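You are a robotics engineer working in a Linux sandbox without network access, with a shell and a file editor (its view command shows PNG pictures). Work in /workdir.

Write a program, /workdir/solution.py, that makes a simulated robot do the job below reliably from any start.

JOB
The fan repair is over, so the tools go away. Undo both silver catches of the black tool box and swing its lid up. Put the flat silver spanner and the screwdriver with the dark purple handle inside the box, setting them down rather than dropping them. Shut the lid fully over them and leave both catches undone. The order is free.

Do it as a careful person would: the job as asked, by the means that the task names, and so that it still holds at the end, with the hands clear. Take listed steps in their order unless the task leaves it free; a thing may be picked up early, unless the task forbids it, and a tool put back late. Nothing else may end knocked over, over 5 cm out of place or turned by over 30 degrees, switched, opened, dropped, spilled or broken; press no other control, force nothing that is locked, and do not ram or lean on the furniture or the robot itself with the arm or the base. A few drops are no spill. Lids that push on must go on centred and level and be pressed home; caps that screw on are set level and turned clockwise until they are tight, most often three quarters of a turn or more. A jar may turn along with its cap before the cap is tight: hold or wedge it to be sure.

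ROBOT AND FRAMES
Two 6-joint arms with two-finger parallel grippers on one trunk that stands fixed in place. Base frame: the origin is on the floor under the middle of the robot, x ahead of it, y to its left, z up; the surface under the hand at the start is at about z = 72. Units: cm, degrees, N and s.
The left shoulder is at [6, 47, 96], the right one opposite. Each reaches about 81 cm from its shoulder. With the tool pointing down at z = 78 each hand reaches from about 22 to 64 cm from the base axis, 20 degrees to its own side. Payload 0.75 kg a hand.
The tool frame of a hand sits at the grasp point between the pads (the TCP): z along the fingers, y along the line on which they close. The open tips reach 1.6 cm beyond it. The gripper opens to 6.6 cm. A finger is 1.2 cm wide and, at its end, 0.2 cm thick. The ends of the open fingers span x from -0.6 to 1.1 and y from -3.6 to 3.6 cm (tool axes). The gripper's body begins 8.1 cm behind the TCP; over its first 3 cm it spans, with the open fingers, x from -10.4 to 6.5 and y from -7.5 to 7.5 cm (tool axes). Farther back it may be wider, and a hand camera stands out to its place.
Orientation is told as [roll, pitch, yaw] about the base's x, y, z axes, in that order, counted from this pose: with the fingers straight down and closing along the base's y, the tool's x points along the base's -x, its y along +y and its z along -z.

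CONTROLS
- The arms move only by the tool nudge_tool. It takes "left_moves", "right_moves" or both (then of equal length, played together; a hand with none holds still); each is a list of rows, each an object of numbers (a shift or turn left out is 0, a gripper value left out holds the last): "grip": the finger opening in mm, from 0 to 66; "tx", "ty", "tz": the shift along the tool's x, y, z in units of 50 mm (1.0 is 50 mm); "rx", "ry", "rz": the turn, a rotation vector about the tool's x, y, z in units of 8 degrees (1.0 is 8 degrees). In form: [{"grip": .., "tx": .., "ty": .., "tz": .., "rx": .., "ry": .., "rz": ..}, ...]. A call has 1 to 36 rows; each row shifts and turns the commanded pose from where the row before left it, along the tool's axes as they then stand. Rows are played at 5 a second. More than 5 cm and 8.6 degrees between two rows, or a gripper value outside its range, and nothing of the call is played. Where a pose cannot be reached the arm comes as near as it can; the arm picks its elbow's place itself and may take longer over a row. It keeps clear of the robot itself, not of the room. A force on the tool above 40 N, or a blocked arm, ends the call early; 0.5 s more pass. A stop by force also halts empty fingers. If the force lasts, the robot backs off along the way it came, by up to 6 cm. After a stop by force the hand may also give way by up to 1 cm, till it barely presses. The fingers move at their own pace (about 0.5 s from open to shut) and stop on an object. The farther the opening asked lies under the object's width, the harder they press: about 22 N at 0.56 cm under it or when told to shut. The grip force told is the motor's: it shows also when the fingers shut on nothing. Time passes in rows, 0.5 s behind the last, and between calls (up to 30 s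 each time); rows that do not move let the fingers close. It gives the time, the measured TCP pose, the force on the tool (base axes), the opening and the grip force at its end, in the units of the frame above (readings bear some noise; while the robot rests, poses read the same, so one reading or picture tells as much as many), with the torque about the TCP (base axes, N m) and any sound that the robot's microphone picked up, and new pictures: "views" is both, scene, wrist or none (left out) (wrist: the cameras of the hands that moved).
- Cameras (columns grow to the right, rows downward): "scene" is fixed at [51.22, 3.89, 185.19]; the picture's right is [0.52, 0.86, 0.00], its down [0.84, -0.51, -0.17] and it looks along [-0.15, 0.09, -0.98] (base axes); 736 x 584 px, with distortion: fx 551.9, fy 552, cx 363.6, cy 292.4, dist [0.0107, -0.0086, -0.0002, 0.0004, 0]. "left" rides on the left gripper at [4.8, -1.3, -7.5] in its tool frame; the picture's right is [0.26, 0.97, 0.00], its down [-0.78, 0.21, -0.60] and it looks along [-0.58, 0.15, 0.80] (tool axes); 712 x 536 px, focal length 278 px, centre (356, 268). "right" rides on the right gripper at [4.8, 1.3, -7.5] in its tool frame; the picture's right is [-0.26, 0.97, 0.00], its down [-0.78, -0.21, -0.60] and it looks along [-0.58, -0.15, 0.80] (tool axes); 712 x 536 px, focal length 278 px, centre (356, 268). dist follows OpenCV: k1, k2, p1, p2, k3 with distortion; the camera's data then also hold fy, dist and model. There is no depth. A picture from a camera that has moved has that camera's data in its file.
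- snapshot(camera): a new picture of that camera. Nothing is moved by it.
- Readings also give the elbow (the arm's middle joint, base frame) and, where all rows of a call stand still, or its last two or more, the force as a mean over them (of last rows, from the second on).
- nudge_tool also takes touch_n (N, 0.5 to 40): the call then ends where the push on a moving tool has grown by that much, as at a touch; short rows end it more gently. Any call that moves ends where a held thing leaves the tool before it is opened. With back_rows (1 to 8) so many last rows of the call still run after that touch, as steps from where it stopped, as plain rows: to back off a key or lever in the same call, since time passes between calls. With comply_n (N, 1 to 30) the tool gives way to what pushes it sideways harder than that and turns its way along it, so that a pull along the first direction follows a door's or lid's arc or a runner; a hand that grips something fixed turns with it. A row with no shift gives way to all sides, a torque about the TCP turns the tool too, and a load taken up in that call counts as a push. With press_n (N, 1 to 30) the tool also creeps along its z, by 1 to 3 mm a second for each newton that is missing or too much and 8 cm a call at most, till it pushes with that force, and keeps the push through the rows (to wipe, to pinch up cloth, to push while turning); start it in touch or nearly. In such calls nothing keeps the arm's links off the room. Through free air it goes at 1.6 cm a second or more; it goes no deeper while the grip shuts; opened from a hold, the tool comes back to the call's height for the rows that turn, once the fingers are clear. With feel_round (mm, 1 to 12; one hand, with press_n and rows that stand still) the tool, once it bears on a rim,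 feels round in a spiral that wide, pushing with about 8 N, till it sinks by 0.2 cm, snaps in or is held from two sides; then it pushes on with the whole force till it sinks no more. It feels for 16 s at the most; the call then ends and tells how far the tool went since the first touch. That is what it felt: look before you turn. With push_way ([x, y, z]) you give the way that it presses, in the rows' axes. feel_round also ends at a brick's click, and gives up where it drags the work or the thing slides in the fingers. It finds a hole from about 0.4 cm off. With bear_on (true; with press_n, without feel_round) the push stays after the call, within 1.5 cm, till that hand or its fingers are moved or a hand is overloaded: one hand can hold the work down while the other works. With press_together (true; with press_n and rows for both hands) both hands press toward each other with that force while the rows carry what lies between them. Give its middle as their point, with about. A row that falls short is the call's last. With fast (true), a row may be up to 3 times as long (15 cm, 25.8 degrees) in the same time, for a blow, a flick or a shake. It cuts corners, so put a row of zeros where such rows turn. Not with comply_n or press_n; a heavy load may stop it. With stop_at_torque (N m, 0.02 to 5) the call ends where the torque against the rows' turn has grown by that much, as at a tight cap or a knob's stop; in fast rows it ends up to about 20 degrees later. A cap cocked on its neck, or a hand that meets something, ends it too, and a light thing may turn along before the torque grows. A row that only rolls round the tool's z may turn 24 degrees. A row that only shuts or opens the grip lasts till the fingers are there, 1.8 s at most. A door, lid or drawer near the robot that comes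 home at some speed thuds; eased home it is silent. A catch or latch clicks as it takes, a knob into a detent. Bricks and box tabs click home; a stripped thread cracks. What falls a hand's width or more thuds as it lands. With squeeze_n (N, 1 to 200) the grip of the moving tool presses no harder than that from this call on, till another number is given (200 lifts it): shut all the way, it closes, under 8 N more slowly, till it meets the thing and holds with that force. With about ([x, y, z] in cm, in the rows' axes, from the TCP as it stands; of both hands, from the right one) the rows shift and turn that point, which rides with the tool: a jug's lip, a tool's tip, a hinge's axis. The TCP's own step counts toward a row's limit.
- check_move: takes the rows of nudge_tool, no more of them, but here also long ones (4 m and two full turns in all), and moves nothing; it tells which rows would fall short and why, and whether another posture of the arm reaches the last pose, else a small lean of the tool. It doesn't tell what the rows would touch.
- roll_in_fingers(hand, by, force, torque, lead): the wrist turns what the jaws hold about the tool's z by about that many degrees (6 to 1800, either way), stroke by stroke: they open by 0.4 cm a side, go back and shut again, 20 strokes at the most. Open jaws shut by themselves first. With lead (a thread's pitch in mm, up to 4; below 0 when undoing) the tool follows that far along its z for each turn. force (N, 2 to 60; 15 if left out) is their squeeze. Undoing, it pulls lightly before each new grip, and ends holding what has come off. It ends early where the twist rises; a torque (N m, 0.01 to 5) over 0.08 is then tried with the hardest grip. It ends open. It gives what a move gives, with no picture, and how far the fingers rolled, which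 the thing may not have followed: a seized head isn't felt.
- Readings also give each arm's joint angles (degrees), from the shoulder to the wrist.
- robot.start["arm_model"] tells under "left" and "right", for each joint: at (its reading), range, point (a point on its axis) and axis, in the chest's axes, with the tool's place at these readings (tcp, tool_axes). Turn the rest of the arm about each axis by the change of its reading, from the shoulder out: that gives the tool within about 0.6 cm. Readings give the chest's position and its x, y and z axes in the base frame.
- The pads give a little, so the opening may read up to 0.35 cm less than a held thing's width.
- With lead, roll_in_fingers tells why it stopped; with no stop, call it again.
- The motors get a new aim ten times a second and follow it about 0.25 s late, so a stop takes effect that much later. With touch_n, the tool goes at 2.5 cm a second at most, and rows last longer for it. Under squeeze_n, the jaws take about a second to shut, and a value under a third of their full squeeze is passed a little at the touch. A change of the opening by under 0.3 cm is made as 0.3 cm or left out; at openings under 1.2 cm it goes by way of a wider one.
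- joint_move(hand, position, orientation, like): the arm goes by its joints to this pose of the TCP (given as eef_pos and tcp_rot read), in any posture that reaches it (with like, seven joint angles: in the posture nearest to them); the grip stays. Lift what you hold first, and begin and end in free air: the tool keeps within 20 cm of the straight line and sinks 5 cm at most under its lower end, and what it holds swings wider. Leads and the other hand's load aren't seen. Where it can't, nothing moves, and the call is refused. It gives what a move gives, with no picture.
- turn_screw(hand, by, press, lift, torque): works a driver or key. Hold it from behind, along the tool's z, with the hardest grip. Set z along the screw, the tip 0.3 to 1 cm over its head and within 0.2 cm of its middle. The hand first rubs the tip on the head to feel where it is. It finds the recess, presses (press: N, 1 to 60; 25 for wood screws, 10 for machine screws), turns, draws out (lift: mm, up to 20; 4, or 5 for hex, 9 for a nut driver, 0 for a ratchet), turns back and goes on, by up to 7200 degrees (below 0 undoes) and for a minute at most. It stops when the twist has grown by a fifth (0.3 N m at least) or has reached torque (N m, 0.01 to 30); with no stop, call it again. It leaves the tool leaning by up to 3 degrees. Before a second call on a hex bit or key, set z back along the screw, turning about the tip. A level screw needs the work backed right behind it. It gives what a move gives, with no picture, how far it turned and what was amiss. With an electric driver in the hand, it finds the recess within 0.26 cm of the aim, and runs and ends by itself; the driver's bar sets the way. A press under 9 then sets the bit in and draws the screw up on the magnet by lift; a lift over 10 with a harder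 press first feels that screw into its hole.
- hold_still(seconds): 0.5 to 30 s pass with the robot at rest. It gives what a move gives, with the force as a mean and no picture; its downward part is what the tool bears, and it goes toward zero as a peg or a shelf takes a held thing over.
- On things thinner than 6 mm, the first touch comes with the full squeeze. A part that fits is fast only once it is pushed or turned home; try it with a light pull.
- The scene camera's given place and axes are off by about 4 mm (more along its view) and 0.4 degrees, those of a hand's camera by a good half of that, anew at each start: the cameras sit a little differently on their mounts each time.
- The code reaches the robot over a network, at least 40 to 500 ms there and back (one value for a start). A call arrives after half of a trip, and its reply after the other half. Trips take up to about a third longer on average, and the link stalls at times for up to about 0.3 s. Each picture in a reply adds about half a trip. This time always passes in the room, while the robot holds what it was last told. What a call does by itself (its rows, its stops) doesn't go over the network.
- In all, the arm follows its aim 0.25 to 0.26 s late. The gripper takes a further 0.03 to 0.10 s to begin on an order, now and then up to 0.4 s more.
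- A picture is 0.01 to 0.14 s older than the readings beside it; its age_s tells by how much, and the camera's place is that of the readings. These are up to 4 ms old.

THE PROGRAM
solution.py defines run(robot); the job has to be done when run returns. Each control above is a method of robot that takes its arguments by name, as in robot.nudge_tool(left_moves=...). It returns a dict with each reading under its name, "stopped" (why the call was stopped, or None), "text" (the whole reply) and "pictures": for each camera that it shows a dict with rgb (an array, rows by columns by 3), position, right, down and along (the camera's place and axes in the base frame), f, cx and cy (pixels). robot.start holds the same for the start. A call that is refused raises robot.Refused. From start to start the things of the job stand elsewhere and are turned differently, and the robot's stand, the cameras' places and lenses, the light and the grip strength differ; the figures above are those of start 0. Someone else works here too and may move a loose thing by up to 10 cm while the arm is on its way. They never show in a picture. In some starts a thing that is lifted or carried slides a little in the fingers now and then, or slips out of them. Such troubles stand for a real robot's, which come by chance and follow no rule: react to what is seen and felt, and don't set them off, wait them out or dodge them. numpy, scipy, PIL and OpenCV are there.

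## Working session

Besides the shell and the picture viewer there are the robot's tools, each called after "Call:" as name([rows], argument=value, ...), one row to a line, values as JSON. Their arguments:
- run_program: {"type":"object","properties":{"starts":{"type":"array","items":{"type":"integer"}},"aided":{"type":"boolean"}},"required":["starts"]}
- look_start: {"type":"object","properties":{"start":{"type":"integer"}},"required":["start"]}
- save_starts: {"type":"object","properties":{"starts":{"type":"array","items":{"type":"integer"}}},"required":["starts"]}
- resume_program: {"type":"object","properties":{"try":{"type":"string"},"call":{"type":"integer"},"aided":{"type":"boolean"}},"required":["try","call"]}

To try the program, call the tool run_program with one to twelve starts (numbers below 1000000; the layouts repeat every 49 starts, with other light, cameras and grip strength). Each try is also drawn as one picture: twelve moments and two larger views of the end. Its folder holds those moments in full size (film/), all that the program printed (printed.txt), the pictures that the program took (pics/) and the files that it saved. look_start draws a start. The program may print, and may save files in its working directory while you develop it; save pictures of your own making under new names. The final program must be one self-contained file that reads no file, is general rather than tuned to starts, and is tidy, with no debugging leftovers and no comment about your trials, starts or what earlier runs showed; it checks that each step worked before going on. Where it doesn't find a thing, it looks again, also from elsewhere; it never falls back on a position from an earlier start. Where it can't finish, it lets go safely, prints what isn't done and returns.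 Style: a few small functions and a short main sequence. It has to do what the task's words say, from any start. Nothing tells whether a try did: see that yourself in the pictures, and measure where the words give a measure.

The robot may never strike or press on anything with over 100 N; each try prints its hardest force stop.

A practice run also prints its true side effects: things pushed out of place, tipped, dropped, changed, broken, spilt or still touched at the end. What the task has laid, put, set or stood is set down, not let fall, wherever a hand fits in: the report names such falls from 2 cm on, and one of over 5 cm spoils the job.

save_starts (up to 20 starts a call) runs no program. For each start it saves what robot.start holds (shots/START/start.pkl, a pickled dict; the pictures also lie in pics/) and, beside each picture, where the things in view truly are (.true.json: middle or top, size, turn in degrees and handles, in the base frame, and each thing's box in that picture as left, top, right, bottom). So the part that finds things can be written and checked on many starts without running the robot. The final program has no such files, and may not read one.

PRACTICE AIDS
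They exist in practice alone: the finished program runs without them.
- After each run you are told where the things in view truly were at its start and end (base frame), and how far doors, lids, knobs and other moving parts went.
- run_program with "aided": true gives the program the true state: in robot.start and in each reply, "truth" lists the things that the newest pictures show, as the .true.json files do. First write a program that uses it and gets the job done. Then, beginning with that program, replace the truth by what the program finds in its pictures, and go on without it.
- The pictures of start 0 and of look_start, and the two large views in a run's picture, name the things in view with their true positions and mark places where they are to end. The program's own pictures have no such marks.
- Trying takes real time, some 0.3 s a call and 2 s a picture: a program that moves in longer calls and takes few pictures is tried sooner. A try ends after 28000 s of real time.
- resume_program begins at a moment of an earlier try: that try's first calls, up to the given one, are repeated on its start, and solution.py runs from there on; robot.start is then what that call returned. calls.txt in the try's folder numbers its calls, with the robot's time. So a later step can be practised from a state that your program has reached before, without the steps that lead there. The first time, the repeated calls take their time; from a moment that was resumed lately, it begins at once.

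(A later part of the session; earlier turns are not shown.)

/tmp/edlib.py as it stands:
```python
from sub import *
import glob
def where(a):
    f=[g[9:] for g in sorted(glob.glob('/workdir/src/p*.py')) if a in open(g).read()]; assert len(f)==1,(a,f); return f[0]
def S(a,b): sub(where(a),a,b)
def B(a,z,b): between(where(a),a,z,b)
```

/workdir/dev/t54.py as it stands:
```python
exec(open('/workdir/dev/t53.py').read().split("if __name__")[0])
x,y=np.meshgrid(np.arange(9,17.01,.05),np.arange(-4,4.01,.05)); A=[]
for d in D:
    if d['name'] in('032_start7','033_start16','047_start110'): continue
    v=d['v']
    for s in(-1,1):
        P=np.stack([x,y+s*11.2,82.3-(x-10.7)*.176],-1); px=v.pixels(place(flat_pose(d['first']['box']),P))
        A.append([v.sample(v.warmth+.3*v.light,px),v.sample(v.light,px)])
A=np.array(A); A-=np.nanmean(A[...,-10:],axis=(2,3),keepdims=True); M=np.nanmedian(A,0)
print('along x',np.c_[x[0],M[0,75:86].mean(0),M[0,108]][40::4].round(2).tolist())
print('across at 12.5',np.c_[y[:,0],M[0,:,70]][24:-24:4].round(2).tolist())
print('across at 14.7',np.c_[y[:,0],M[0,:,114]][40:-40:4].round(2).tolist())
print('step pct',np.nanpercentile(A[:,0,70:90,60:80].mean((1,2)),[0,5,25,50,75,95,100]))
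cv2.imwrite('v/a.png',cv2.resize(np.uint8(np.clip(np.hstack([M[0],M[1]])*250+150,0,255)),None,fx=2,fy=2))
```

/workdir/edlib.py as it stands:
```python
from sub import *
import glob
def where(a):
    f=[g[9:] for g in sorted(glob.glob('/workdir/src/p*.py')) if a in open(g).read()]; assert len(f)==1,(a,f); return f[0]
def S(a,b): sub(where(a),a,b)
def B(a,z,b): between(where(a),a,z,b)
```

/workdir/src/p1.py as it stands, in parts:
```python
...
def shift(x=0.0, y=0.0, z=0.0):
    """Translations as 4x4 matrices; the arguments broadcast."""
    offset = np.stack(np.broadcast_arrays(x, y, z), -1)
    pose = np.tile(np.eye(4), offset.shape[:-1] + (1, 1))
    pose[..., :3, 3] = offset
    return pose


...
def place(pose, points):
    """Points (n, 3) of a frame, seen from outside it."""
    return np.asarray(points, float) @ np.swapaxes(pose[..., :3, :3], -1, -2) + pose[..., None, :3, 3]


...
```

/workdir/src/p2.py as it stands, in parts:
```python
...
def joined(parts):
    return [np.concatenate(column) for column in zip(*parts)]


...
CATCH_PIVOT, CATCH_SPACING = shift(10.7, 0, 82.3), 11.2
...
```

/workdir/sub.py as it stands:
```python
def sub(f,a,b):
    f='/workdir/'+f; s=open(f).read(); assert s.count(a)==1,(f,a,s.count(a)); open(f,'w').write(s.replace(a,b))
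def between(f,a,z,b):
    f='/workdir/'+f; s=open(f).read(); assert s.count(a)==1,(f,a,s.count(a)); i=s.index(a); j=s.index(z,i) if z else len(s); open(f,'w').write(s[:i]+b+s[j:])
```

```bash
cd /workdir && cat src/p3.py src/p4.py src/p45.py
```

```text
# ---------------------------------------------------------------- paths at the box

DOWN = rot(Y, 180)
PAD = shift(0.25, 0, TIP)       # the middle between the fingertips' ends


def box_blocks(box, lid, undone=()):
    """The box's walls, its catches, and its lid with the lip and the handle, as obstacles."""
    blocks = [block(box @ rot(Z, turn), (out - 0.6, -half, TABLE), (out, half, 84.3))
              for turn, out, half in ((0, 10.2, 19.7), (90, 19.7, 10.2), (180, 10.2, 19.7), (270, 19.7, 10.2))]
    for side in (-1, 1):
        far_corner = (15.6, 1.9, 82.5) if side in undone else (12.3, 1.9, 86.5)
        blocks.append(block(box @ shift(y=side * CATCH_SPACING), (10.5, -1.9, 80), far_corner))
    if lid is not None:
        blocks += [block(box @ lid_swing(lid), (-10.2, -19.8, 84.4), (10.2, 19.8, 89.7)),
                   block(box @ lid_swing(lid), (10.2, -13, 84.4), (11.2, 13, 86.5)),
                   block(box @ lid_swing(lid), (-1.1, -8, 89.7), (1.1, 8, 91.7))]
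    return blocks


def keyframes(*rows):
    """The columns of a table of key poses, with steps put in between."""
    return resampled(np.array(rows, float), np.full(len(rows) - 1, 2.0 - 1e-3)).T


# Key places of the fingertips at a catch: out from its pivot, up from it, and how far the hand has straightened.
CATCH_KEYS = np.transpose([(1.2, 8.5, 0), (0.3, 6.6, 0), (-0.1, 5.3, 0), (-0.1, 4.3, 0), (0.2, 3.2, 0), (1.5, 2.7, 0.3),
                           (2.7, 1.9, 0.6), (3.6, 0.5, 1), (3.9, -1.3, 1), (4.1, 1.5, 1), (4.1, 5, 1), (3.5, 9, 1)])


def catch_paths(box, side):
    """Shut fingertips slide down the lid behind a catch's tab and lever it out and down."""
    out, up, late = CATCH_KEYS
    tilt, more, last_lean, roll, twist = choices(range(-30, 31, 10), [0, 4, 8], [-5, 0, 5, 12], [90, -90], [-30, 0, 30])
    lean = (4 + abs(tilt) / 5 + more) * (1 - late) + last_lean * late
    tips = box @ CATCH_PIVOT @ shift(out, side * CATCH_SPACING, up) @ rot(X, tilt) @ rot(Y, lean)
    cost = abs(tilt) / 30 + (8 - more) / 4 + (12 - last_lean) / 20 + abs(twist) / 60
    return tips @ rot(Z, roll + late * twist) @ DOWN @ inverse(PAD), cost.ravel()


# Key poses of the lower fingertip at the lid's front edge:
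# lid angle, distance out from the edge and up from it, depth under it, the hand's turn against the lid, finger gap.
LIFT_BY_LIP = [(0, 4, -0.7, 0, -15, 6.6), (0, -0.2, -0.7, 0, -15, 6.6), (1, -0.2, 0, 0, -22, 6.6),
               (5, -0.3, 0, 0, -28, 6.6)]
SWING_BY_RIM = [(8, -0.3, 0, 1.2, -18, 6.6), (15, -0.3, 0, 1.8, -10, 6.6), (27, -0.3, 0, 2, 5, 6.6),
                (40, -0.1, 0, 2, 22, 6.6), (50, 0.1, 0, 2, 35, 5), (52, 0.5, 1, 2, 42, 0), (57, 0.4, 0.55, 2, 55, 0),
                (62, 0.3, 0.2, 2, 70, 0), *[(angle, -0.1, 0, 2.2, 84, 0) for angle in (67, 80, 92, 104)],
                (104, -2.1, 0, 2.2, 84, 4), (104, -2.1, 0, -3.5, 84, 4)]
LOWER_BY_LIP = [(4, -0.2, 0, 0, -23, 6.6), (1, 0, 0, 0, -22, 6.6), (0, 0.4, -0.3, 0, -20, 6.6),
                (0, 4, -0.3, 0, -20, 6.6)]
RIM_KEYS = {OPEN: keyframes(*LIFT_BY_LIP, *SWING_BY_RIM), SHUT: keyframes(*SWING_BY_RIM[::-1], *LOWER_BY_LIP)}
HANDLE_ANGLES = {OPEN: np.linspace(0, 103, 21), SHUT: np.linspace(103, 0, 21)}


def rim_paths(box, keys):
    """One finger carries the lid by its lip, then by its rim; near upright the jaws pinch its front wall."""
    angle, out, up, depth, turn, gap = keys
    yaw, last_yaw, spot, roll = choices(np.arange(-45, 46, 15), np.arange(-45, 46, 15), [-15, -7, 0, 7, 15], [0, 180])
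    cost = abs(yaw) / 45 + abs(last_yaw) / 90 + abs(spot) / 10
    yaw = yaw + (last_yaw - yaw) * np.minimum(angle / 63, 1)
    along = spot * np.interp(angle, (25, 49), (0, 1))
    touch = box @ lid_swing(angle) @ shift(10.5 + out, along, 84.4 + up) @ rot(Y, turn)
    tips = touch @ shift(0.6 * abs(np.sin(np.radians(yaw))) - depth, 0, gap / 2) @ rot(Z, yaw)
    return tips @ rot(Y, -90) @ rot(Z, 90 + roll) @ inverse(PAD), cost.ravel()


def handle_paths(box, motions):
    """The jaws come down on the carry handle, take it through the motions (box frame) and draw back."""
    tilt, lean, spot, roll = choices(range(-50, 51, 5), range(0, 21, 5), range(-4, 5, 2), [90, -90])
    cost = abs(tilt) / 100 + lean / 15 + abs(spot) / 20
    back = np.r_[4, np.zeros(len(motions)), 4]
    motions = np.concatenate([motions[:1], motions, motions[-1:]])
    sink = 1.1 - 0.6 * abs(np.sin(np.radians(tilt))) - lean / 50
    grasp = box @ motions @ shift(0, spot, 91.2) @ rot(Y, lean) @ shift(z=-sink)
    return grasp @ rot(X, tilt) @ shift(z=back) @ rot(Z, roll) @ DOWN @ inverse(PAD), cost.ravel()


def fork_paths(box, goal):
    """The open jaws straddle the carry handle, twist against it and so slide the box to the goal."""
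    share, twist, back = keyframes((0, 60, 5), (0, 60, 0), (0, 33, 0), (0.5, 33, 0), (1, 33, 0), (1, 60, 0), (1, 60, 5))
    tilt, spot, roll = choices(np.arange(-40, 41, 10), [-2, 0, 2], [0, 180])
    way = 1 if goal[2] > box[2] else -1
    boxes = flat_pose((box + share[:, None] * (goal - box)).T)
    fork = boxes @ shift(0, spot, 91.2) @ rot(Z, -way * twist) @ rot(Y, tilt)
    tips = fork @ shift(z=back + abs(tilt) / 200 - 1.1)
    return tips @ rot(Z, roll) @ DOWN @ inverse(PAD), (abs(tilt) / 40 + abs(spot) / 4).ravel()


def viewpoints(arm, target, blocks, spread, slant, nearest, farthest):
    """Joint poses in free air whose camera sees a place near the target (x, y, z) past the fingers."""
    least, most = (-spread, -spread, 0, 0, nearest, 0), (spread, spread, 360, 1, farthest, 360)
    x, y, around, aslant, away, roll = np.random.default_rng(1).uniform(least, most, (6000, 6)).T
    cameras = shift(*target) @ shift(x, y) @ rot(Z, around) @ rot(Y, 180 - slant * aslant ** 0.5) @ shift(z=-away)
    mount = inverse(arm.tool) @ arm.camera_pose(arm.reading, arm.errors)
    q = joints_for(arm.side, cameras @ rot(Z, roll) @ rot(X, -22) @ inverse(mount))
    return q[clearance(arm.side, q, hand_shape(6.6), blocks) > 2.5]


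def lookouts(arm, box, blocks, count=10):
    """A short tour of varied viewpoints round the box."""
    q = viewpoints(arm, (*box[:2], 89), blocks, 10, 60, 24, 42)
    q = q[q[:, 2] > 42][:4 * count]
    if len(q) < count:
        return []
    gaps = np.linalg.norm((q[:, None] - q) / [0.6, 0.8, 1, 1.2, 1, 2.5], axis=2)
    chosen = [np.linalg.norm(q - arm.joints, axis=1).argmin()]
    while len(chosen) < count:
        chosen.append(gaps[chosen].min(0).argmax())
    tour = [chosen.pop(0)]
    while chosen:
        tour.append(chosen.pop(np.linalg.norm(q[chosen] - q[tour[-1]], axis=1).argmin()))
    return q[tour]


# ---------------------------------------------------------------- finding the tools

CELL = 0.25
SEEN = 0.42     # the least score of a tool that is really there


def silver(red, green, blue):
    return (red + green + blue) / 3 - 2 * np.maximum(red - blue - 0.15, 0)


def scarlet(red, green, blue):
    return red - np.maximum(green, blue)


def purple(red, green, blue):
    return 6 * np.minimum((red + blue) / 2 - green, 0.3 - (red - green) / 2)


class Tool:
    """A tool along its own x. Stripes (colour, from, to, width) tell its look, balls (x, radius) its shape."""

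    def __init__(self, name, height, width, balance, rolls, stripes, balls):
        self.name, self.height, self.width, self.balance, self.stripes = name, height, width, balance, stripes
        self.opening, self.rolls = width + 1.8, rolls
        self.shape = np.array([(x, 0, 0, radius) for x, radius in balls])
        self.spot, self.stowed, self.misses = None, False, 0    # spot: where it was last seen, as x, y, heading

    def held_by(self, arm):
        return abs(arm.gap - self.width) < 0.75

    def seen_at(self, spot):
        """A tool that looks the same from both ends keeps the heading it had."""
        if self.spot is not None and not self.balance and abs(wrapped(spot[2] - self.spot[2])) > 90:
            spot = spot + (0, 0, 180)
        self.spot = spot

    @property
    def rest(self):
        return flat_pose(self.spot) @ shift(z=TABLE)

    @property
    def finger_room(self):
        """The space that the open fingers need, as an obstacle."""
        reach = self.opening / 2 + 1
        return block(self.rest @ shift(self.balance), (-2, -reach, 0), (2, reach, 5))

    def balls_in(self, frame):
        return place(inverse(frame) @ self.rest @ shift(z=self.height), self.shape[:, :3])


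def rolls_up_to(most, step, cost):
    """Sideways tilts of the hand, each with its cost."""
    return [(roll, cost * (roll / most) ** 2) for roll in range(-most, most + 1, step)]


def tools_to_put_away():
    spanner = Tool("spanner", height=0.4, width=1.5, balance=0.0, rolls=rolls_up_to(9, 3, 12),
                   stripes=[(silver, x, x + 4.5, 1.5) for x in (-6.9, -2.4, 2.1)],
                   balls=[(-7.5, 1.2), (-5, 0.8), (-2.5, 0.8), (0, 0.8), (2.5, 0.8), (5, 0.9), (7.2, 1.5)])
    screwdriver = Tool("screwdriver", height=1.4, width=2.6, balance=-4.5, rolls=rolls_up_to(40, 5, 1.5),
                       stripes=[(purple, -9, -3.5, 2.6), (scarlet, -0.7, 2, 1.3)],
                       balls=[(-8.3, 1.4), (-6, 1.4), (-4, 1.4), (-2, 1.1), (1, 0.7), (4, 0.4), (7, 0.4), (9.3, 0.4)])
    return [spanner, screwdriver]


def top_view(view, frame, reach):
    """Log colours of a square of the frame's xy plane, rows along its y."""
    x, y = np.meshgrid(*[np.arange(-reach, reach + CELL / 2, CELL)] * 2)
    pixels = view.pixels(place(frame, np.stack([x, y, 0 * x], -1)))
    return np.array([view.sample(view.logs[..., channel], pixels) for channel in range(3)])


def find_tool(view, tool, near=(45, 0), reach=66):
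    """The likeliest (x, y, heading) of a lying tool, and how well its stripes stand out from both their sides.

    In a search round the tool's last spot, a fainter match is enough at that very spot."""
    logs = top_view(view, shift(*near[:2], TABLE + tool.height), reach)
    maps = {colour: colour(*logs) for colour, *_ in tool.stripes}
    maps = {colour: np.fmax(values, np.nanmedian(values)) for colour, values in maps.items()}
    middle, best = reach / CELL, (0.0, None)
    favour = np.where(np.hypot(*np.indices(logs[0].shape) - middle) < 3 / CELL * (near is tool.spot), 1.6, 1)
    for heading in range(0, 360, 3):
        turn = cv2.getRotationMatrix2D((middle, middle), heading, 1)
        turned_maps = {colour: cv2.warpAffine(values, turn, values.shape, borderMode=cv2.BORDER_REPLICATE)
                       for colour, values in maps.items()}
        score = favour ** len(tool.stripes)
        for colour, start, end, width in tool.stripes:
            mean = cv2.blur(turned_maps[colour], (round((end - start) / CELL) | 1, round(0.85 * width / CELL) | 1))
            sides = np.maximum(*(np.roll(mean, round(side * (width / 2 + 1.7) / CELL), 0) for side in (-1, 1)))
            score = score * np.roll(np.maximum(mean - sides, 0), -round((start + end) / 2 / CELL), 1)
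        _, top, _, cell = cv2.minMaxLoc(score)
        x, y, _ = place(flat_pose((*near[:2], heading)), [(*CELL * (np.array(cell) - middle), 0)])[0]
        if top > best[0] and 17 < x < 70 and -56 < y < 62:
            best = top, np.array([x, y, heading])
    return best[1], best[0] ** (1 / len(tool.stripes))


# ---------------------------------------------------------------- paths at the tools

HOLDS = np.transpose(grid(np.arange(-40, 41, 10), [0, 180]))      # the hand's lean along a tool, and its flip
FLOOR = TABLE + 0.4     # inside the box
SET_ASIDE_COST = 4


class Surface:
    """A level surface, the resting poses that are to be tried on it, and the things that lie there."""
    REACH = 55

    def __init__(self, frame, rests, tools):
        self.frame, self.rests, self.tools = frame, rests, tools
        self.eye, self.room = np.array([0, 0, 100]), np.full((1, 1), 10.0)

    def cells(self, points):
        """Where points of the surface's frame show on it from the camera, as (column, row) of its map."""
        behind = self.eye + (points - self.eye) * self.eye[Z] / (self.eye[Z] - points[..., 2:])
        return (behind[..., :2] + self.REACH) / CELL

    def lookup(self, image, points):
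        return map_coordinates(image, np.moveaxis(self.cells(points), -1, 0)[::-1], order=1, mode="nearest")

    def hidden_by(self, corners):
        """A map of what a body with these corners hides from the camera."""
        hull = cv2.convexHull(np.int32(self.cells(place(inverse(self.frame), corners))))
        return cv2.fillConvexPoly(np.zeros([round(2 * self.REACH / CELL) + 1] * 2, np.uint8), hull, 1)

    def map_things(self, view, screen, grain):
        """Map the room round all that stands out from the grain by tint or brightness, or that the screen hides."""
        to_surface, logs = inverse(self.frame), top_view(view, self.frame, self.REACH)
        self.eye, light = place(to_surface, view.pose[None, :3, 3])[0], logs.mean(0)
        spots = place(to_surface, self.rests[:, :3, 3])
        usual = [np.nanmedian(self.lookup(channel, spots)) for channel in logs - light]
        odd = ~(np.linalg.norm(logs - light - np.reshape(usual, (3, 1, 1)), axis=0) < 0.2)
        for band, kind, size, least in ((light, cv2.MORPH_TOPHAT, 17, 0.4), (light, cv2.MORPH_BLACKHAT, 17, 0.4),
                                        (logs[0], cv2.MORPH_TOPHAT, 7, grain)):
            odd |= cv2.morphologyEx(np.nan_to_num(band), kind, np.ones((size, size))) > least
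        odd = cv2.morphologyEx(np.uint8(odd), cv2.MORPH_OPEN, np.ones((2, 2)))
        for tool in self.tools:
            cv2.polylines(odd, [np.int32(self.cells(tool.balls_in(self.frame)))], False, 0, round(4 / CELL))
        self.room = CELL * cv2.distanceTransform(1 - (odd | self.hidden_by(screen)), cv2.DIST_L2, 5)

    def crowding(self, poses, shape):
        """How deep a shape at these poses reaches into other things; it counts less high up and on a flat tool."""
        points, size = place(inverse(self.frame) @ poses, shape[:, :3]), shape[:, 3] + 0.8
        likely = np.clip(1.6 - (points[..., Z] - shape[:, 3]) / 6, 0, 1)
        depth = likely * np.maximum(size - self.lookup(self.room, points), 0)
        for tool in self.tools:
            gaps = np.linalg.norm(points[..., None, :] - tool.balls_in(self.frame), axis=-1) - tool.shape[:, 3]
            depth += tool.height ** 2 * np.maximum(size - gaps.min(-1), 0)
        return depth.sum(-1)

    def free_rests(self, tool, blocks, most_crowding):
        """The resting poses in which the tool fits between the obstacles and the other things."""
        poses = self.rests @ shift(z=tool.height)
        room = (distance(blocks, place(poses, tool.shape[:, :3])) - tool.shape[:, 3]).min(-1)
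        return self.rests[(room > 1) & (self.crowding(poses, tool.shape) < most_crowding)]


def across_grain(view):
    """The heading across the table's grain, away from the robot."""
    slope_y, slope_x = np.gradient(cv2.GaussianBlur(top_view(view, shift(50, 10, TABLE), 30).mean(0), (0, 0), 1))
    return np.angle(np.nanmean(np.exp(2j * np.arctan2(slope_y, slope_x))), deg=True) / 2


def way_to_edge(view, frame):
    """How far the table is seen to go on along the frame's x: up to the first long and clear step in colour."""
    red, green, blue = top_view(view, frame, 30)[..., round(30 / CELL):]
    bands = np.nan_to_num([green, 3 * (red - green), 3 * (green - blue)])
    bands = np.array([cv2.blur(band, (2, 21)) for band in bands])
    steps = np.linalg.norm(bands[..., 5:] - bands[..., :-5], axis=0) + np.isnan(green[:, 5:])
    return CELL * np.r_[np.median(steps, axis=0) > 0.11, True].argmax()


def hand_paths(tool, rests, hold, roll):
    """The hand comes down to a tool that rests at these poses, at last along its fingers, till a tip bears."""
    lean, flip = hold
    (lean_sin, roll_sin), (lean_cos, roll_cos) = np.sin(np.radians([lean, roll])), np.cos(np.radians([lean, roll]))
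    sink = ((tool.height - (tool.width / 2 + 0.2) * abs(roll_sin)) / roll_cos - 0.6 * abs(lean_sin)) / lean_cos
    grasp = shift(tool.balance, 0, tool.height) @ rot(X, roll) @ rot(Y, lean) @ rot(Z, flip) @ shift(z=-sink)
    up = np.array([13, 9, 6, 2.5, 0])
    sideways = -np.clip(up, 0, 1.3) * roll_sin / roll_cos
    return rests[..., None, :, :] @ (shift(0, sideways, up) @ grasp @ DOWN @ inverse(PAD))


def held_shape(tool, hold):
    """The tool's balls in the frame of the hand that holds it."""
    in_hand = inverse(hand_paths(tool, np.eye(4), hold, 0)[-1]) @ shift(z=tool.height)
    return np.c_[place(in_hand, tool.shape[:, :3]), tool.shape[:, 3]]


class Handling:
    """What it costs to take a tool up or set it down, for each arm, hold and resting pose, at the best roll."""

    def __init__(self, arms, tool, rests, rolls, blocks, room, surface=None):
        self.rests = rests
        costs = np.full((len(arms), len(HOLDS), len(rests), len(rolls)), np.inf)
        hand, body = hand_shape(tool.opening), hand_shape(0, 0)
        for (i, hold), (j, (roll, cost)) in itertools.product(enumerate(HOLDS), enumerate(rolls)):
            if (place(hand_paths(tool, np.eye(4), hold, roll)[-1], body[:, :3])[:, Z] - body[:, 3]).min() > 1.7:
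                paths, shape = hand_paths(tool, rests, hold, roll), np.vstack([hand, held_shape(tool, hold)])
                costs[:, i, :, j] = [path_costs(arm, paths, shape, blocks, room) for arm in arms]
                costs[:, i, :, j] += (hold[0] / 30) ** 2 + cost
                if surface:
                    reached = np.isfinite(costs[:, i, :, j]).any(0)
                    costs[:, i, reached, j] += surface.crowding(paths[reached, -1], hand) / 2
        if surface:
            costs += 1.5 * surface.crowding(rests @ shift(z=tool.height), tool.shape)[:, None]
        self.costs, self.rolls = costs.min(-1), np.array(rolls)[costs.argmin(-1), 0]
```

```bash
cd /workdir && cat src/p5.py src/p7.py
```

```text
# ---------------------------------------------------------------- the job

class Bench:
    """The robot and what it knows of the box."""

    def __init__(self, robot):
        self.robot, self.arms = robot, [Arm(robot, "left"), Arm(robot, "right")]
        self.scene_pose, self.shut_top, self.undone_looks, self.table_rests = None, None, None, None
        self.box, self.home, self.lid, self.undone = None, None, SHUT, []
        self.tools = tools_to_put_away()

    def blocks(self, clutter=3.5, with_lid=True, box=None):
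        blocks = ROBOT + WALLS + table_top(clutter)
        if self.box is None:
            return blocks + table_top(22)
        frame = flat_pose(self.box if box is None else box)
        return blocks + box_blocks(frame, self.lid if with_lid else None, self.undone)

    def plan(self, paths, gap, box=None, lid=True):
        """The best of these paths (tool poses, costs) at the box; the fingertips are free to touch."""
        return best_path(self.arms, *paths, hand_shape(gap, 2), self.blocks(with_lid=lid, box=box))

    def park(self, but=None):
        for arm in self.arms:
            if arm is not but and abs(arm.joints - PARKED).max() > 10:
                travel(arm, PARKED, self.blocks())

    def move(self, arm, goal, grip=None, **options):
        """Take one arm to a joint pose, with the other one out of its way."""
        self.park(but=arm)
        travel(arm, goal, self.blocks(), grip, **options)

    def scene(self):
        view = View(self.robot.snapshot(camera="scene")["pictures"]["scene"])
        view.pose = view.told if self.scene_pose is None else self.scene_pose
        return view

    def look(self):
        """With the arms out of the way, find the box anew and see whether its lid is open. Gives the picture."""
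        self.park()
        for _ in range(3):
            view = self.scene()
            box, share = find_box(view, SHUT, self.box, 12, 36)
            lid = SHUT if np.nanmean(abs(lid_top(view, box) - self.shut_top)) < 0.2 else OPEN
            if lid == OPEN:
                box, share = find_box(view, OPEN, self.box, 12, 36)
            if share > 0.45:
                self.box, self.lid = box, lid
                return view
        raise Unfinished("the tool box is lost from sight")

    def box_stayed(self, within):
        return corner_shift(find_box(self.scene(), self.lid, self.box, 12, 30)[0], self.box) < within

    def approach(self, planner, grip):
        """Bring an arm to the start of the planner's path; plan anew if the box has been moved meanwhile."""
        trusted = False
        for _ in range(4):
            _, arm, path = planner()
            if arm is None:
                raise Unfinished("the tool box is out of reach")
            self.move(arm, path[0], grip)
            if trusted or self.box_stayed(1.2):
                arm.settle(path[0], 0.3)
                return arm, path
            before = self.box
            self.look()
            trusted, self.home = corner_shift(before, self.box) < 0.5, self.home + self.box - before
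        raise Unfinished("the tool box does not stay in its place")


def corner_shift(first, second):
    corners = [(10, 20, 0), (-10, -20, 0), (10, -20, 0)]
    return np.linalg.norm(place(flat_pose(first), corners) - place(flat_pose(second), corners), axis=1).max()


def survey(bench):
    """Find the box, tell its front from its back, and calibrate arms and cameras on it."""
    for _ in range(3):
        bench.park()
        bench.box, share = find_box(bench.scene(), SHUT, (50, -5, 180), 30, 90)
        if share < 0.3:
            continue
        views = []
        for arm in bench.arms:
            for q in lookouts(arm, bench.box, bench.blocks(20)):
                travel(arm, q, bench.blocks(12), 6.6, views="wrist")
                views.append(View(arm.reply["pictures"][arm.hand], arm))
            travel(arm, PARKED, bench.blocks(12))
        if not bench.box_stayed(1.8):
            continue
        scene = bench.scene()
        box, miss = calibrate(bench.arms, views, scene, bench.box)
        if miss < 1.5:
            box[2] -= 180 * (catch_shine(views, box) < 0.25)
            bench.box, bench.home, bench.scene_pose, bench.shut_top = box, box, scene.pose, lid_top(scene, box)
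            return
    raise Unfinished("the tool box was not found")


def slide_plan(bench, goal):
    return bench.plan(fork_paths(bench.box, goal), 6.6)


def slide_box(bench, goal):
    arm, path = bench.approach(lambda: slide_plan(bench, goal), 6.6)
    arm.follow(path[1:], pace=0.8, free=False)
    bench.look()


def catch_plan(bench, side, box):
    return bench.plan(catch_paths(flat_pose(box), side), 0, box)


def has_room(bench, box):
    """Whether the box would be clear of the robot and of the tools on the table at this place."""
    things = [tool.balls_in(np.eye(4)) for tool in bench.tools if not tool.stowed]
    things += [(18, y, TABLE) for y in range(-60, 60)]
    return distance([block(flat_pose(box), (-10, -19.5, 0), (10, 19.5, 90))], np.vstack(things)).min() > 1.5


def reachable_place(bench, works):
    """A free place for the box near its own at which a step works."""
    moves = np.transpose(grid(np.arange(0, -13, -2), np.arange(-8, 9, 2), np.arange(-30, 31, 5)))
    for move in sorted(moves, key=lambda step: abs(step) @ (4, 6, 1)):
        goal = bench.home + move + (-0.7, 0, 4 * np.sign(move[2]))
        if has_room(bench, goal) and works(bench.home + move):
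            return goal
    raise Unfinished("there is no place for the box that is well within reach")


def bring_in_reach(bench, works):
    """Slide the box until a step works. The jaws have play, so what the box falls short by is added to the aim."""
    extra = np.zeros(3)
    for _ in range(6):
        if works(bench.box):
            return
        goal = reachable_place(bench, works)
        slide_box(bench, goal + extra)
        extra += 0.7 * np.clip(goal - bench.box, (-1.5, -1.5, -8), (1.5, 1.5, 8))
    raise Unfinished("the tool box could not be slid within reach")


def undo_catch(bench, side):
    for _ in range(5):
        bring_in_reach(bench, lambda box: catch_plan(bench, side, box)[1])
        arm, path = bench.approach(lambda: catch_plan(bench, side, bench.box), 0)
        arm.follow(path[:2], pace=1)
        arm.settle(path[1])
        arm.heard = ""
        if not arm.follow(path[2:], pace=0.6, free=False):
            arm.follow(path[-3:], pace=1, free=False)
        bench.undone += [side] * ("click" in arm.heard)
        bench.look()
        if side in bench.undone:
            return
    raise Unfinished("a catch did not come undone")


def return_box(bench):
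    """Slide the box back to its place if the work has shifted it."""
    for _ in range(3):
        astray = np.linalg.norm((bench.box - bench.home) / (2.5, 2.5, 10)) > 1
        if astray and slide_plan(bench, bench.home)[1]:
            slide_box(bench, bench.home)


def lid_pace(angles):
    """The lid goes slowly where it is nearly shut."""
    return np.interp(angles, (6, 16), (0.25, 0.9))


def handle_plan(bench, goal, box):
    """A stretched arm is avoided here: it gives no way to the hinge, and its friction reads as a large force."""
    tools, cost = handle_paths(flat_pose(box), lid_swing(HANDLE_ANGLES[goal]))
    elbows = np.array([joints_for(arm.side, tools[:, 1:-1])[..., 2].min(1) for arm in bench.arms])
    return bench.plan((tools, cost + np.fmax(6.5 - elbows / 10, 0) ** 2), 5.5, box, lid=False)


def rim_plan(bench, goal, box):
    return bench.plan(rim_paths(flat_pose(box), RIM_KEYS[goal]), 6.6, box, lid=False)


def lid_in_reach(bench, box):
    return handle_plan(bench, OPEN, box)[1] or rim_plan(bench, OPEN, box)[1]


def swing_by_handle(bench, goal):
    arm, path = bench.approach(lambda: handle_plan(bench, goal, bench.box), 5.5)
    arm.follow(path[1:2], pace=1)
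    arm.settle(path[1], 0.2)
    arm.follow(path[1:2], 0, free=False)
    swung = 1.4 < arm.gap < 3.2 and arm.follow(path[1:-1], pace=lid_pace(HANDLE_ANGLES[goal]), free=False)
    arm.jams += [arm.tool] * (not swung)
    arm.follow([arm.joints], 5.5, free=False)
    arm.follow([min(path[0], path[-1], key=arm.short_of)], pace=1)


def swing_by_rim(bench, goal):
    angles, *_, gaps = RIM_KEYS[goal]
    arm, path = bench.approach(lambda: rim_plan(bench, goal, bench.box), gaps[0])
    if not arm.follow(path[1:], gaps[1:], lid_pace(angles[1:]), free=False):
        arm.jams.append(arm.tool)


def swing_lid(bench, goal):
    """Open or shut the lid: by the carry handle if an arm can follow it all the way, else by the rim."""
    bench.look()
    for _ in range(5):
        if bench.lid != goal:
            if goal == OPEN:
                bring_in_reach(bench, lambda box: lid_in_reach(bench, box))
            swing = swing_by_handle if handle_plan(bench, goal, bench.box)[1] else swing_by_rim
            swing(bench, goal)
            bench.lid = goal
            bench.look()
    if bench.lid != goal:
        raise Unfinished("the lid did not follow")


def undo_catches(bench):
    for side in sorted((-1, 1), key=lambda side: catch_plan(bench, side, bench.box)[0]):
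        undo_catch(bench, side)
    return_box(bench)
    bench.undone_looks = catch_looks(bench.look(), bench.box)


def open_lid(bench, stuck=()):
    if any(make_room(bench, tool) for tool in stuck or advance_tools(bench)) or stuck:
        advance_tools(bench)
    swing_lid(bench, OPEN)


def put_tools_in(bench):
    """If the open lid hides a tool or bars the way to it, the lid is shut once more while the tool is moved."""
    stuck = advance_tools(bench)
    if stuck:
        swing_lid(bench, SHUT)
        open_lid(bench, stuck)
        for tool in advance_tools(bench):
            raise Unfinished(f"the {tool.name} could not be brought into the box")


def shut_lid(bench):
    """A catch that no longer looks as it did when undone is pushed down again."""
    swing_lid(bench, SHUT)
    changes = abs(catch_looks(bench.look(), bench.box) - bench.undone_looks).mean(1)
    for side in itertools.compress((-1, 1), changes > 0.25):
        undo_catch(bench, side)
    return_box(bench)


def let_go(arm):
    """Open the hand; what it still holds is lowered first, until it touches down."""
    if arm.grip == 0 and arm.gap > 0.5:
        down = joints_for(arm.side, shift(z=np.linspace(0, TABLE + TIP - arm.tool[Z, 3], 12)) @ arm.tool)
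        arm.follow([arm.joints, *down[~np.isnan(down[:, 0])]], pace=1.5, free=False, touch_n=20)
    arm.follow([arm.joints], max(arm.gap, 4), free=False)


def withdraw(bench):
    for arm in bench.arms:
        try:
            let_go(arm)
            travel(arm, PARKED, bench.blocks())
        except (Unfinished, bench.robot.Refused) as trouble:
            print(f"The {arm.hand} hand is not clear: {trouble}")


STEPS = [("find the box", survey), ("find the tools", find_tools), ("clear the tools out of the way", advance_tools),
         ("undo the catches", undo_catches), ("open the lid", open_lid), ("put the tools in", put_tools_in),
         ("shut the lid", shut_lid)]


def run(robot):
    bench = Bench(robot)
    for done, (_, step) in enumerate(STEPS):
        try:
            step(bench)
        except Exception as trouble:
            print(f"Stopped: {trouble}. Not done: {', '.join(name for name, _ in STEPS[done:])}.")
            withdraw(bench)
            return
    print("Both tools are in the box, the lid is shut and the catches are undone.")
```

```bash
cd /workdir && cat src/p6.py; sed -i 's/.split("if __name__")\[0\]/.rsplit("if __name__",1)[0]/' dev/t54.py; python dev/t54.py
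```

```text
def hand_view(bench, arm, target, pose):
    """A picture of a place from above, taken from as close to a joint pose as may be; nothing if out of reach."""
    q = viewpoints(arm, (*target[:2], TABLE), bench.blocks(), 1, 25, 23, 32)
    if not len(q):
        return None
    bench.move(arm, q[np.linalg.norm(q - pose, axis=1).argmin()], 6.6, views="wrist")
    return View(arm.reply["pictures"][arm.hand], arm)


def shows(view, tool, *where):
    """Note the tool's spot if the picture shows it."""
    spot, score = find_tool(view, tool, *where) if view else (None, 0)
    if score > SEEN:
        tool.seen_at(spot)
    return score > SEEN


def peer(bench, arm, tool, near, pose):
    return shows(hand_view(bench, arm, near, pose), tool, near, 22)


def locate(bench, tool):
    """Find a tool in the scene picture, or else with the hands' cameras.

    Gives the scene picture, or nothing if the open lid may be hiding the tool."""
    view = bench.look()
    if shows(view, tool):
        return view
    places = [bench.box, *itertools.product((28, 42, 56), range(-30, 56, 14))]
    for near in places if tool.spot is None else [tool.spot] + places:
        if any(peer(bench, arm, tool, near, arm.joints) for arm in bench.arms[::1 if near[1] > 0 else -1]):
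            return bench.look()
    if bench.lid == SHUT:
        raise Unfinished(f"the {tool.name} was not found")
    return None


def find_tools(bench):
    for tool in bench.tools:
        view = locate(bench, tool)
    bench.table_rests = table_rests(bench, view)


def lies_inside(bench, tool):
    return (abs(tool.balls_in(flat_pose(bench.box))[:, :2]) < (10.2, 19.7)).all()


def lid_corners(bench, lid):
    return place(flat_pose(bench.box) @ lid_swing(lid), np.transpose(grid([-10.5, 10.5], [-20, 20], [84.4, 89])))


def table_rests(bench, view):
    """Resting poses round the box and the tools, out to the table's front edge and left end, which follow its grain."""
    axes, stretch = rot(Z, across_grain(view)), [(-4, 0, 0), (4, 0, 0)]
    known = np.vstack([place(flat_pose(bench.box), np.transpose(grid([-9, 9], [-19, 19], [0]))),
                       *(place(tool.rest, stretch) for tool in bench.tools)]) @ axes[:3, :3]
    (front, right, _), (_, left, _) = known.min(0), known.max(0)
    front += 4 - way_to_edge(view, axes @ shift(front + 2, (left + right) / 2, TABLE) @ rot(Z, 180))
    left += max(way_to_edge(view, axes @ shift(front + 28, left, TABLE) @ rot(Z, 90)) - 10, 0)
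    rests = flat_pose(grid(np.arange(22, 60, 2), np.arange(-50, 50, 2), np.arange(0, 360, 20))) @ shift(z=TABLE)
    depth, side, _ = place(inverse(axes) @ rests, stretch).T
    return rests[((depth > front) & (side > right) & (side < left)).all(0)]


def table_surface(bench, view, others):
    beside_box = (abs(place(inverse(flat_pose(bench.box)), bench.table_rests[:, :3, 3]))[:, :2] > (13, 23)).any(1)
    table = Surface(shift(40, 0, TABLE), bench.table_rests[beside_box], others)
    table.map_things(view, lid_corners(bench, bench.lid), 0.14)
    return table


def box_surface(bench, view, others):
    """The floor of the box; what lies on it shows only while the lid is open."""
    frame = flat_pose(bench.box) @ shift(z=FLOOR)
    rests = frame @ flat_pose(grid(np.arange(-6, 6.1), np.arange(-12, 12.1, 1.5), np.arange(0, 360, 15)))
    floor = Surface(frame, rests, others)
    if bench.lid == OPEN:
        floor.map_things(view, lid_corners(bench, OPEN), 0.5)
    return floor


def next_carry(bench, tool, view):
    """The first of the easiest series of carries into the box, if any, and whether to do it while the box is shut.

    A tool is set aside on the table first where that brings it into the other arm's reach, or out of the way of the
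    lid or a catch. A carry is (arm, hold, roll, next resting pose, roll there)."""
    arms, here = bench.arms, tool.rest[None]
    others = [other for other in bench.tools if other is not tool]
    floor, opened = box_surface(bench, view, others), box_blocks(flat_pose(bench.box), OPEN, (-1, 1))
    inside = floor.free_rests(tool, opened, np.inf)
    put = Handling(arms, tool, inside, rolls_up_to(30, 10, 1.5), ROBOT + opened, 0.3, floor)
    now = later = bench.blocks(-5)
    if bench.lid == SHUT:       # the box may shift while it is opened, most of all towards its front
        later = ROBOT + WALLS + [(pose, half + 1) for pose, half in opened]
        later += box_blocks(flat_pose(bench.box) @ shift(1.8), None, (-1, 1))
    take = Handling(arms, tool, here, tool.rolls, later, 0.3)
    costs, early = take.costs + put.costs, False
    table = table_surface(bench, view, others)
    rests = table.free_rests(tool, now + [other.finger_room for other in others], 0.3)
    if costs.min() > 2 * SET_ASIDE_COST and len(rests):
        rolls = [roll for roll in tool.rolls if roll[0] in (-15, 0, 15)]
        first = Handling(arms, tool, here, tool.rolls, now, 0.3)
        aside = Handling(arms, tool, rests, rolls_up_to(10, 10, 1.5), now, 0.8, table)
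        soon = Handling(arms, tool, rests, rolls, now, 0.8, table).costs
        again = Handling(arms, tool, rests, rolls, later, 0.8, table).costs
        hidden = table.lookup(table.hidden_by(lid_corners(bench, OPEN)), place(inverse(table.frame), rests[:, :3, 3]))
        onward = SET_ASIDE_COST + 6.0 * hidden + (again + put.costs.min(-1, keepdims=True)).min((0, 1))
        twice = SET_ASIDE_COST + (soon + (aside.costs + onward).min(-1, keepdims=True)).min((0, 1))
        detours = first.costs + aside.costs + np.minimum(onward, twice)
        if detours.min() < costs.min():
            early = detours.min() + SET_ASIDE_COST < np.where(hidden, np.inf, take.costs + again + onward).min()
            take, put, costs = first, aside, detours
    if not np.isfinite(costs).any():
        return None, False
    best = hand, hold, rest = np.unravel_index(costs.argmin(), costs.shape)
    return (arms[hand], HOLDS[hold], take.rolls[hand, hold, 0], put.rests[rest], put.rolls[best]), early


def come_down(arm, path, within, beyond=0.3):
    """Lower the hand until it bears on something. Tells whether that is near enough to the path's end."""
    if arm.follow(path[1:-1], pace=1.5) and arm.short_of(path[-2]) < 1.3:
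        arm.settle(path[-2], 0.15)
        arm.follow([raised(path[-1], path, -beyond)], pace=0.5, free=False)
        if arm.short_of(path[-1]) < within:
            return True
    arm.jams.append(arm.tool)
    return False


def go_up(arm, path):
    arm.follow(path[-2::-1] if arm.short_of(path[-1]) < 3 else path[:1], pace=1.2)


def raised(q, path, height):
    """A joint pose moved back along the last stretch of a hand's path."""
    return q + height / 2.5 * (path[-2] - path[-1])


def take_up(bench, arm, tool, path):
    """Tells whether the tool is held. Level jaws ease off the table before they shut; tilted jaws sink as they shut."""
    bench.move(arm, path[0], tool.opening)
    deeper = 0.15 * min(tool.misses, 2)
    if come_down(arm, path, 1.15, 0.3 + deeper):
        grasp = raised(arm.joints, path, 0.1 - deeper / 2 - 1.1 * abs(arm.tool[Z, Y]))
        arm.follow([grasp], free=False)
        if arm.short_of(grasp) > 0.25:
            arm.follow([grasp])
        arm.follow([grasp], 0, free=False)
        if arm.gap > 0.3 and not tool.held_by(arm):
            arm.follow([grasp], arm.gap + 1, free=False)
    go_up(arm, path)
    held = arm.grip == 0 and tool.held_by(arm)
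    tool.misses = 0 if held else tool.misses + 1
    return held


def set_down(bench, arm, tool, hold, path, anyhow=False):
    """Tells whether the tool was let go at the path's end; anyhow lets go also where the hand is stopped above it."""
    bench.move(arm, path[0], load=[held_shape(tool, hold)])
    down = tool.held_by(arm) and (come_down(arm, path, 2.2) or anyhow)
    if down:
        arm.follow([arm.joints], tool.opening, pace=0.3, free=False)
    go_up(arm, path)
    return down


def aim_at(bench, arm, tool, pose, sure):
    """Refine a tool's spot with the hand's camera. Tells whether it is the same, or was sure enough without."""
    before = tool.spot
    if peer(bench, arm, tool, before, pose) and step_size(inverse(flat_pose(before)) @ flat_pose(tool.spot)) < 2.5:
        return True
    tool.spot = before
    return sure


def carry(bench, tool, sure, arm, hold, roll, rest, rest_roll):
    """Take a tool up, set it down at rest and look where it lies. If it can't be set down there, it is taken back."""
    def path_to(pose, at_roll):
        return joints_for(arm.side, hand_paths(tool, pose, hold, at_roll))

    planned = tool.rest
    if not aim_at(bench, arm, tool, path_to(planned, roll)[0], sure):
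        return
    sources = (path_to(planned @ fraction(inverse(planned) @ tool.rest, share), roll) for share in np.linspace(1, 0, 6))
    source = next(path for path in sources if not np.isnan(path).any())     # as near to the refined spot as is in reach
    if not take_up(bench, arm, tool, source):
        return
    try:
        if not set_down(bench, arm, tool, hold, path_to(rest, rest_roll)):
            return
    finally:
        if arm.grip == 0 and tool.held_by(arm):
            set_down(bench, arm, tool, hold, source, anyhow=True)
    tool.spot = np.r_[rest[:2, 3], angle_of(rest[1, 0], rest[0, 0])]
    seen, view = peer(bench, arm, tool, tool.spot, arm.joints), bench.look()
    if not seen:
        shows(view, tool)
    tool.stowed = lies_inside(bench, tool)


def advance(bench, tool):
    """Bring a tool into the open box; while that is shut, to a place from which it can go in. Tells whether it did."""
    before = None
    for _ in range(10):
        view = not tool.stowed and locate(bench, tool)
        if not view or lies_inside(bench, tool):
            break
        step, early = next_carry(bench, tool, view)
        if not step or bench.lid == SHUT and not early:
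            return bool(step)
        sure, before = before is not None and corner_shift(before, tool.spot) < 2, tool.spot
        carry(bench, tool, sure, *step)
    tool.stowed = tool.stowed or lies_inside(bench, tool)
    return tool.stowed


def advance_tools(bench):
    """Gives the tools that are stuck. The first one gets a second turn, as the other may have been in its way."""
    stuck = [tool for tool in bench.tools if not advance(bench, tool)]
    return [tool for tool in stuck if tool is bench.tools[-1] or not advance(bench, tool)]


def make_room(bench, tool):
    """Slide the shut box away from the robot until that opens a way into it for the tool. Tells whether it did."""
    front = flat_pose(bench.home)[:3, X]
    for away, turn in ((5, 0), (3, -12), (3, 12)):
        view, trial = bench.look(), copy.copy(bench)
        trial.box = bench.home + away * np.sign(front[X]) * front + (0, 0, turn)
        slides = has_room(bench, trial.box) and slide_plan(bench, trial.box)[1]
        if slides and lid_in_reach(bench, trial.box) and next_carry(trial, tool, view)[0]:
            slide_box(bench, trial.box)
            if next_carry(bench, tool, bench.look())[0]:
                return True
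    return False


along x [[11.0, -0.3, -0.29], [11.2, -0.28, -0.26], [11.4, -0.26, -0.24], [11.6, -0.24, -0.22], [11.8, -0.23, -0.22], [12.0, -0.22, -0.21], [12.2, -0.22, -0.2], [12.4, -0.22, -0.2], [12.6, -0.22, -0.2], [12.8, -0.22, -0.2], [13.0, -0.22, -0.2], [13.2, -0.22, -0.2], [13.4, -0.23, -0.21], [13.6, -0.24, -0.22], [13.8, -0.25, -0.22], [14.0, -0.25, -0.21], [14.2, -0.23, -0.19], [14.4, -0.24, -0.16], [14.6, -0.25, -0.11], [14.8, -0.23, -0.07], [15.0, -0.21, -0.04], [15.2, -0.16, -0.03], [15.4, -0.1, -0.02], [15.6, -0.04, -0.01], [15.8, -0.01, -0.0], [16.0, -0.0, -0.0], [16.2, -0.0, -0.0], [16.4, -0.0, 0.0], [16.6, 0.0, 0.0], [16.8, 0.0, 0.0], [17.0, 0.0, 0.0]]
across at 12.5 [[-2.8, -0.05], [-2.6, -0.07], [-2.4, -0.11], [-2.2, -0.15], [-2.0, -0.19], [-1.8, -0.2], [-1.6, -0.21], [-1.4, -0.22], [-1.2, -0.22], [-1.0, -0.22], [-0.8, -0.22], [-0.6, -0.22], [-0.4, -0.22], [-0.2, -0.22], [-0.0, -0.22], [0.2, -0.22], [0.4, -0.22], [0.6, -0.22], [0.8, -0.22], [1.0, -0.22], [1.2, -0.21], [1.4, -0.2], [1.6, -0.18], [1.8, -0.17], [2.0, -0.13], [2.2, -0.08], [2.4, -0.07], [2.6, -0.06], [2.8, -0.06]]
across at 14.7 [[-2.0, -0.05], [-1.8, -0.08], [-1.6, -0.12], [-1.4, -0.15], [-1.2, -0.19], [-1.0, -0.22], [-0.8, -0.23], [-0.6, -0.24], [-0.4, -0.24], [-0.2, -0.24], [-0.0, -0.24], [0.2, -0.24], [0.4, -0.23], [0.6, -0.22], [0.8, -0.19], [1.0, -0.17], [1.2, -0.13], [1.4, -0.09], [1.6, -0.06], [1.8, -0.05], [2.0, -0.02]]
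step pct [-0.41 -0.27 -0.24 -0.22 -0.19 -0.05  0.19]
```

View /workdir/v/a.png

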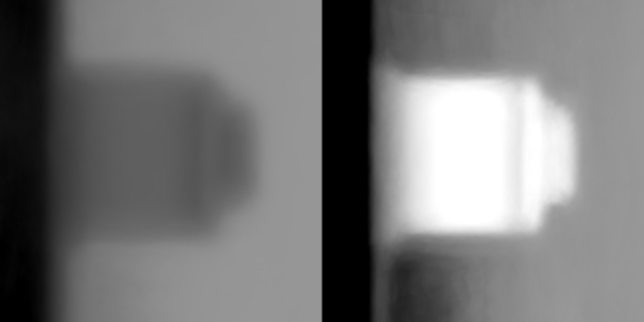

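```bash
cd /workdir && cat > /tmp/ed.py <<'EOF'
from edlib import *
S('''def outline(eye, lid, count):''','''def catch_outline(count):
    """Points on the sides and tips of the undone catches, their edges' directions and outward normals."""
    out, left, ends = np.array([0.985, 0, -0.17]), np.array([0, 1.0, 0]), np.linspace(-0.8, 0.8, count // 3)
    rims = [(2.3 * out + 2.1 * left, out, left), (2.3 * out - 2.1 * left, out, -left), (4.65 * out, left, out)]
    return joined([(place(CATCH_PIVOT @ shift(y=side * CATCH_SPACING), [middle + end * edge]), [edge], [normal])
                   for side in (-1, 1) for middle, edge, normal in rims for end in ends])


def outline(eye, lid, count):''')
S('''                 for own, other in (parts, parts[::-1])]
''','''                 for own, other in (parts, parts[::-1])] + [catch_outline(count)]
''')
EOF
PYTHONPATH=/workdir python /tmp/ed.py; head -c 900 dev/t52.py; python dev/t53.py
```

```text
exec(open('/workdir/dev/lib.py').read())
def mkview(l):
    v=View.__new__(View); v.arm=None; v.rgb=l['rgb']; v.lens=l['lens']; v.pose=l['pose']
    v.logs = np.log(cv2.GaussianBlur(v.rgb.astype(np.float32), (0, 0), 0.7) + 4)
    v.warmth, v.light = v.logs[..., 0] - v.logs[..., 2], v.logs.mean(-1); return v
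def draw(v,box,col,im=None):
    B=flat_pose(box); eye=place(inverse(B),v.pose[None,:3,3])[0]
    return dots(v,v.pixels(place(B,outline(eye,OPEN,12)[0])),col,im,10)
def crop(v,im,box,r=120):
    c=v.pixels(np.array([[*box[:2],88]]))[0].astype(int); im=cv2.copyMakeBorder(im,200,200,200,200,0)
    return cv2.resize(im[c[1]+200-r:c[1]+200+r,c[0]+200-r:c[0]+200+r],None,fx=2.6,fy=2.6,interpolation=cv2.INTER_CUBIC)
if __name__=='__main__':
    L=[l for l in pickle.load(open('runs/047_start110/views.pkl','rb')) if l['tag']=='look']; l=L[0]; v=mkview(l)
    true=np.array([45.25,-4.7,16.2])
 now rms norm [0.12 0.17 0.43] rev [0.2  0.43 0.34] 25 min share 0.57
     [('033_start16', [0.1, 2.0, 0.8])]
```

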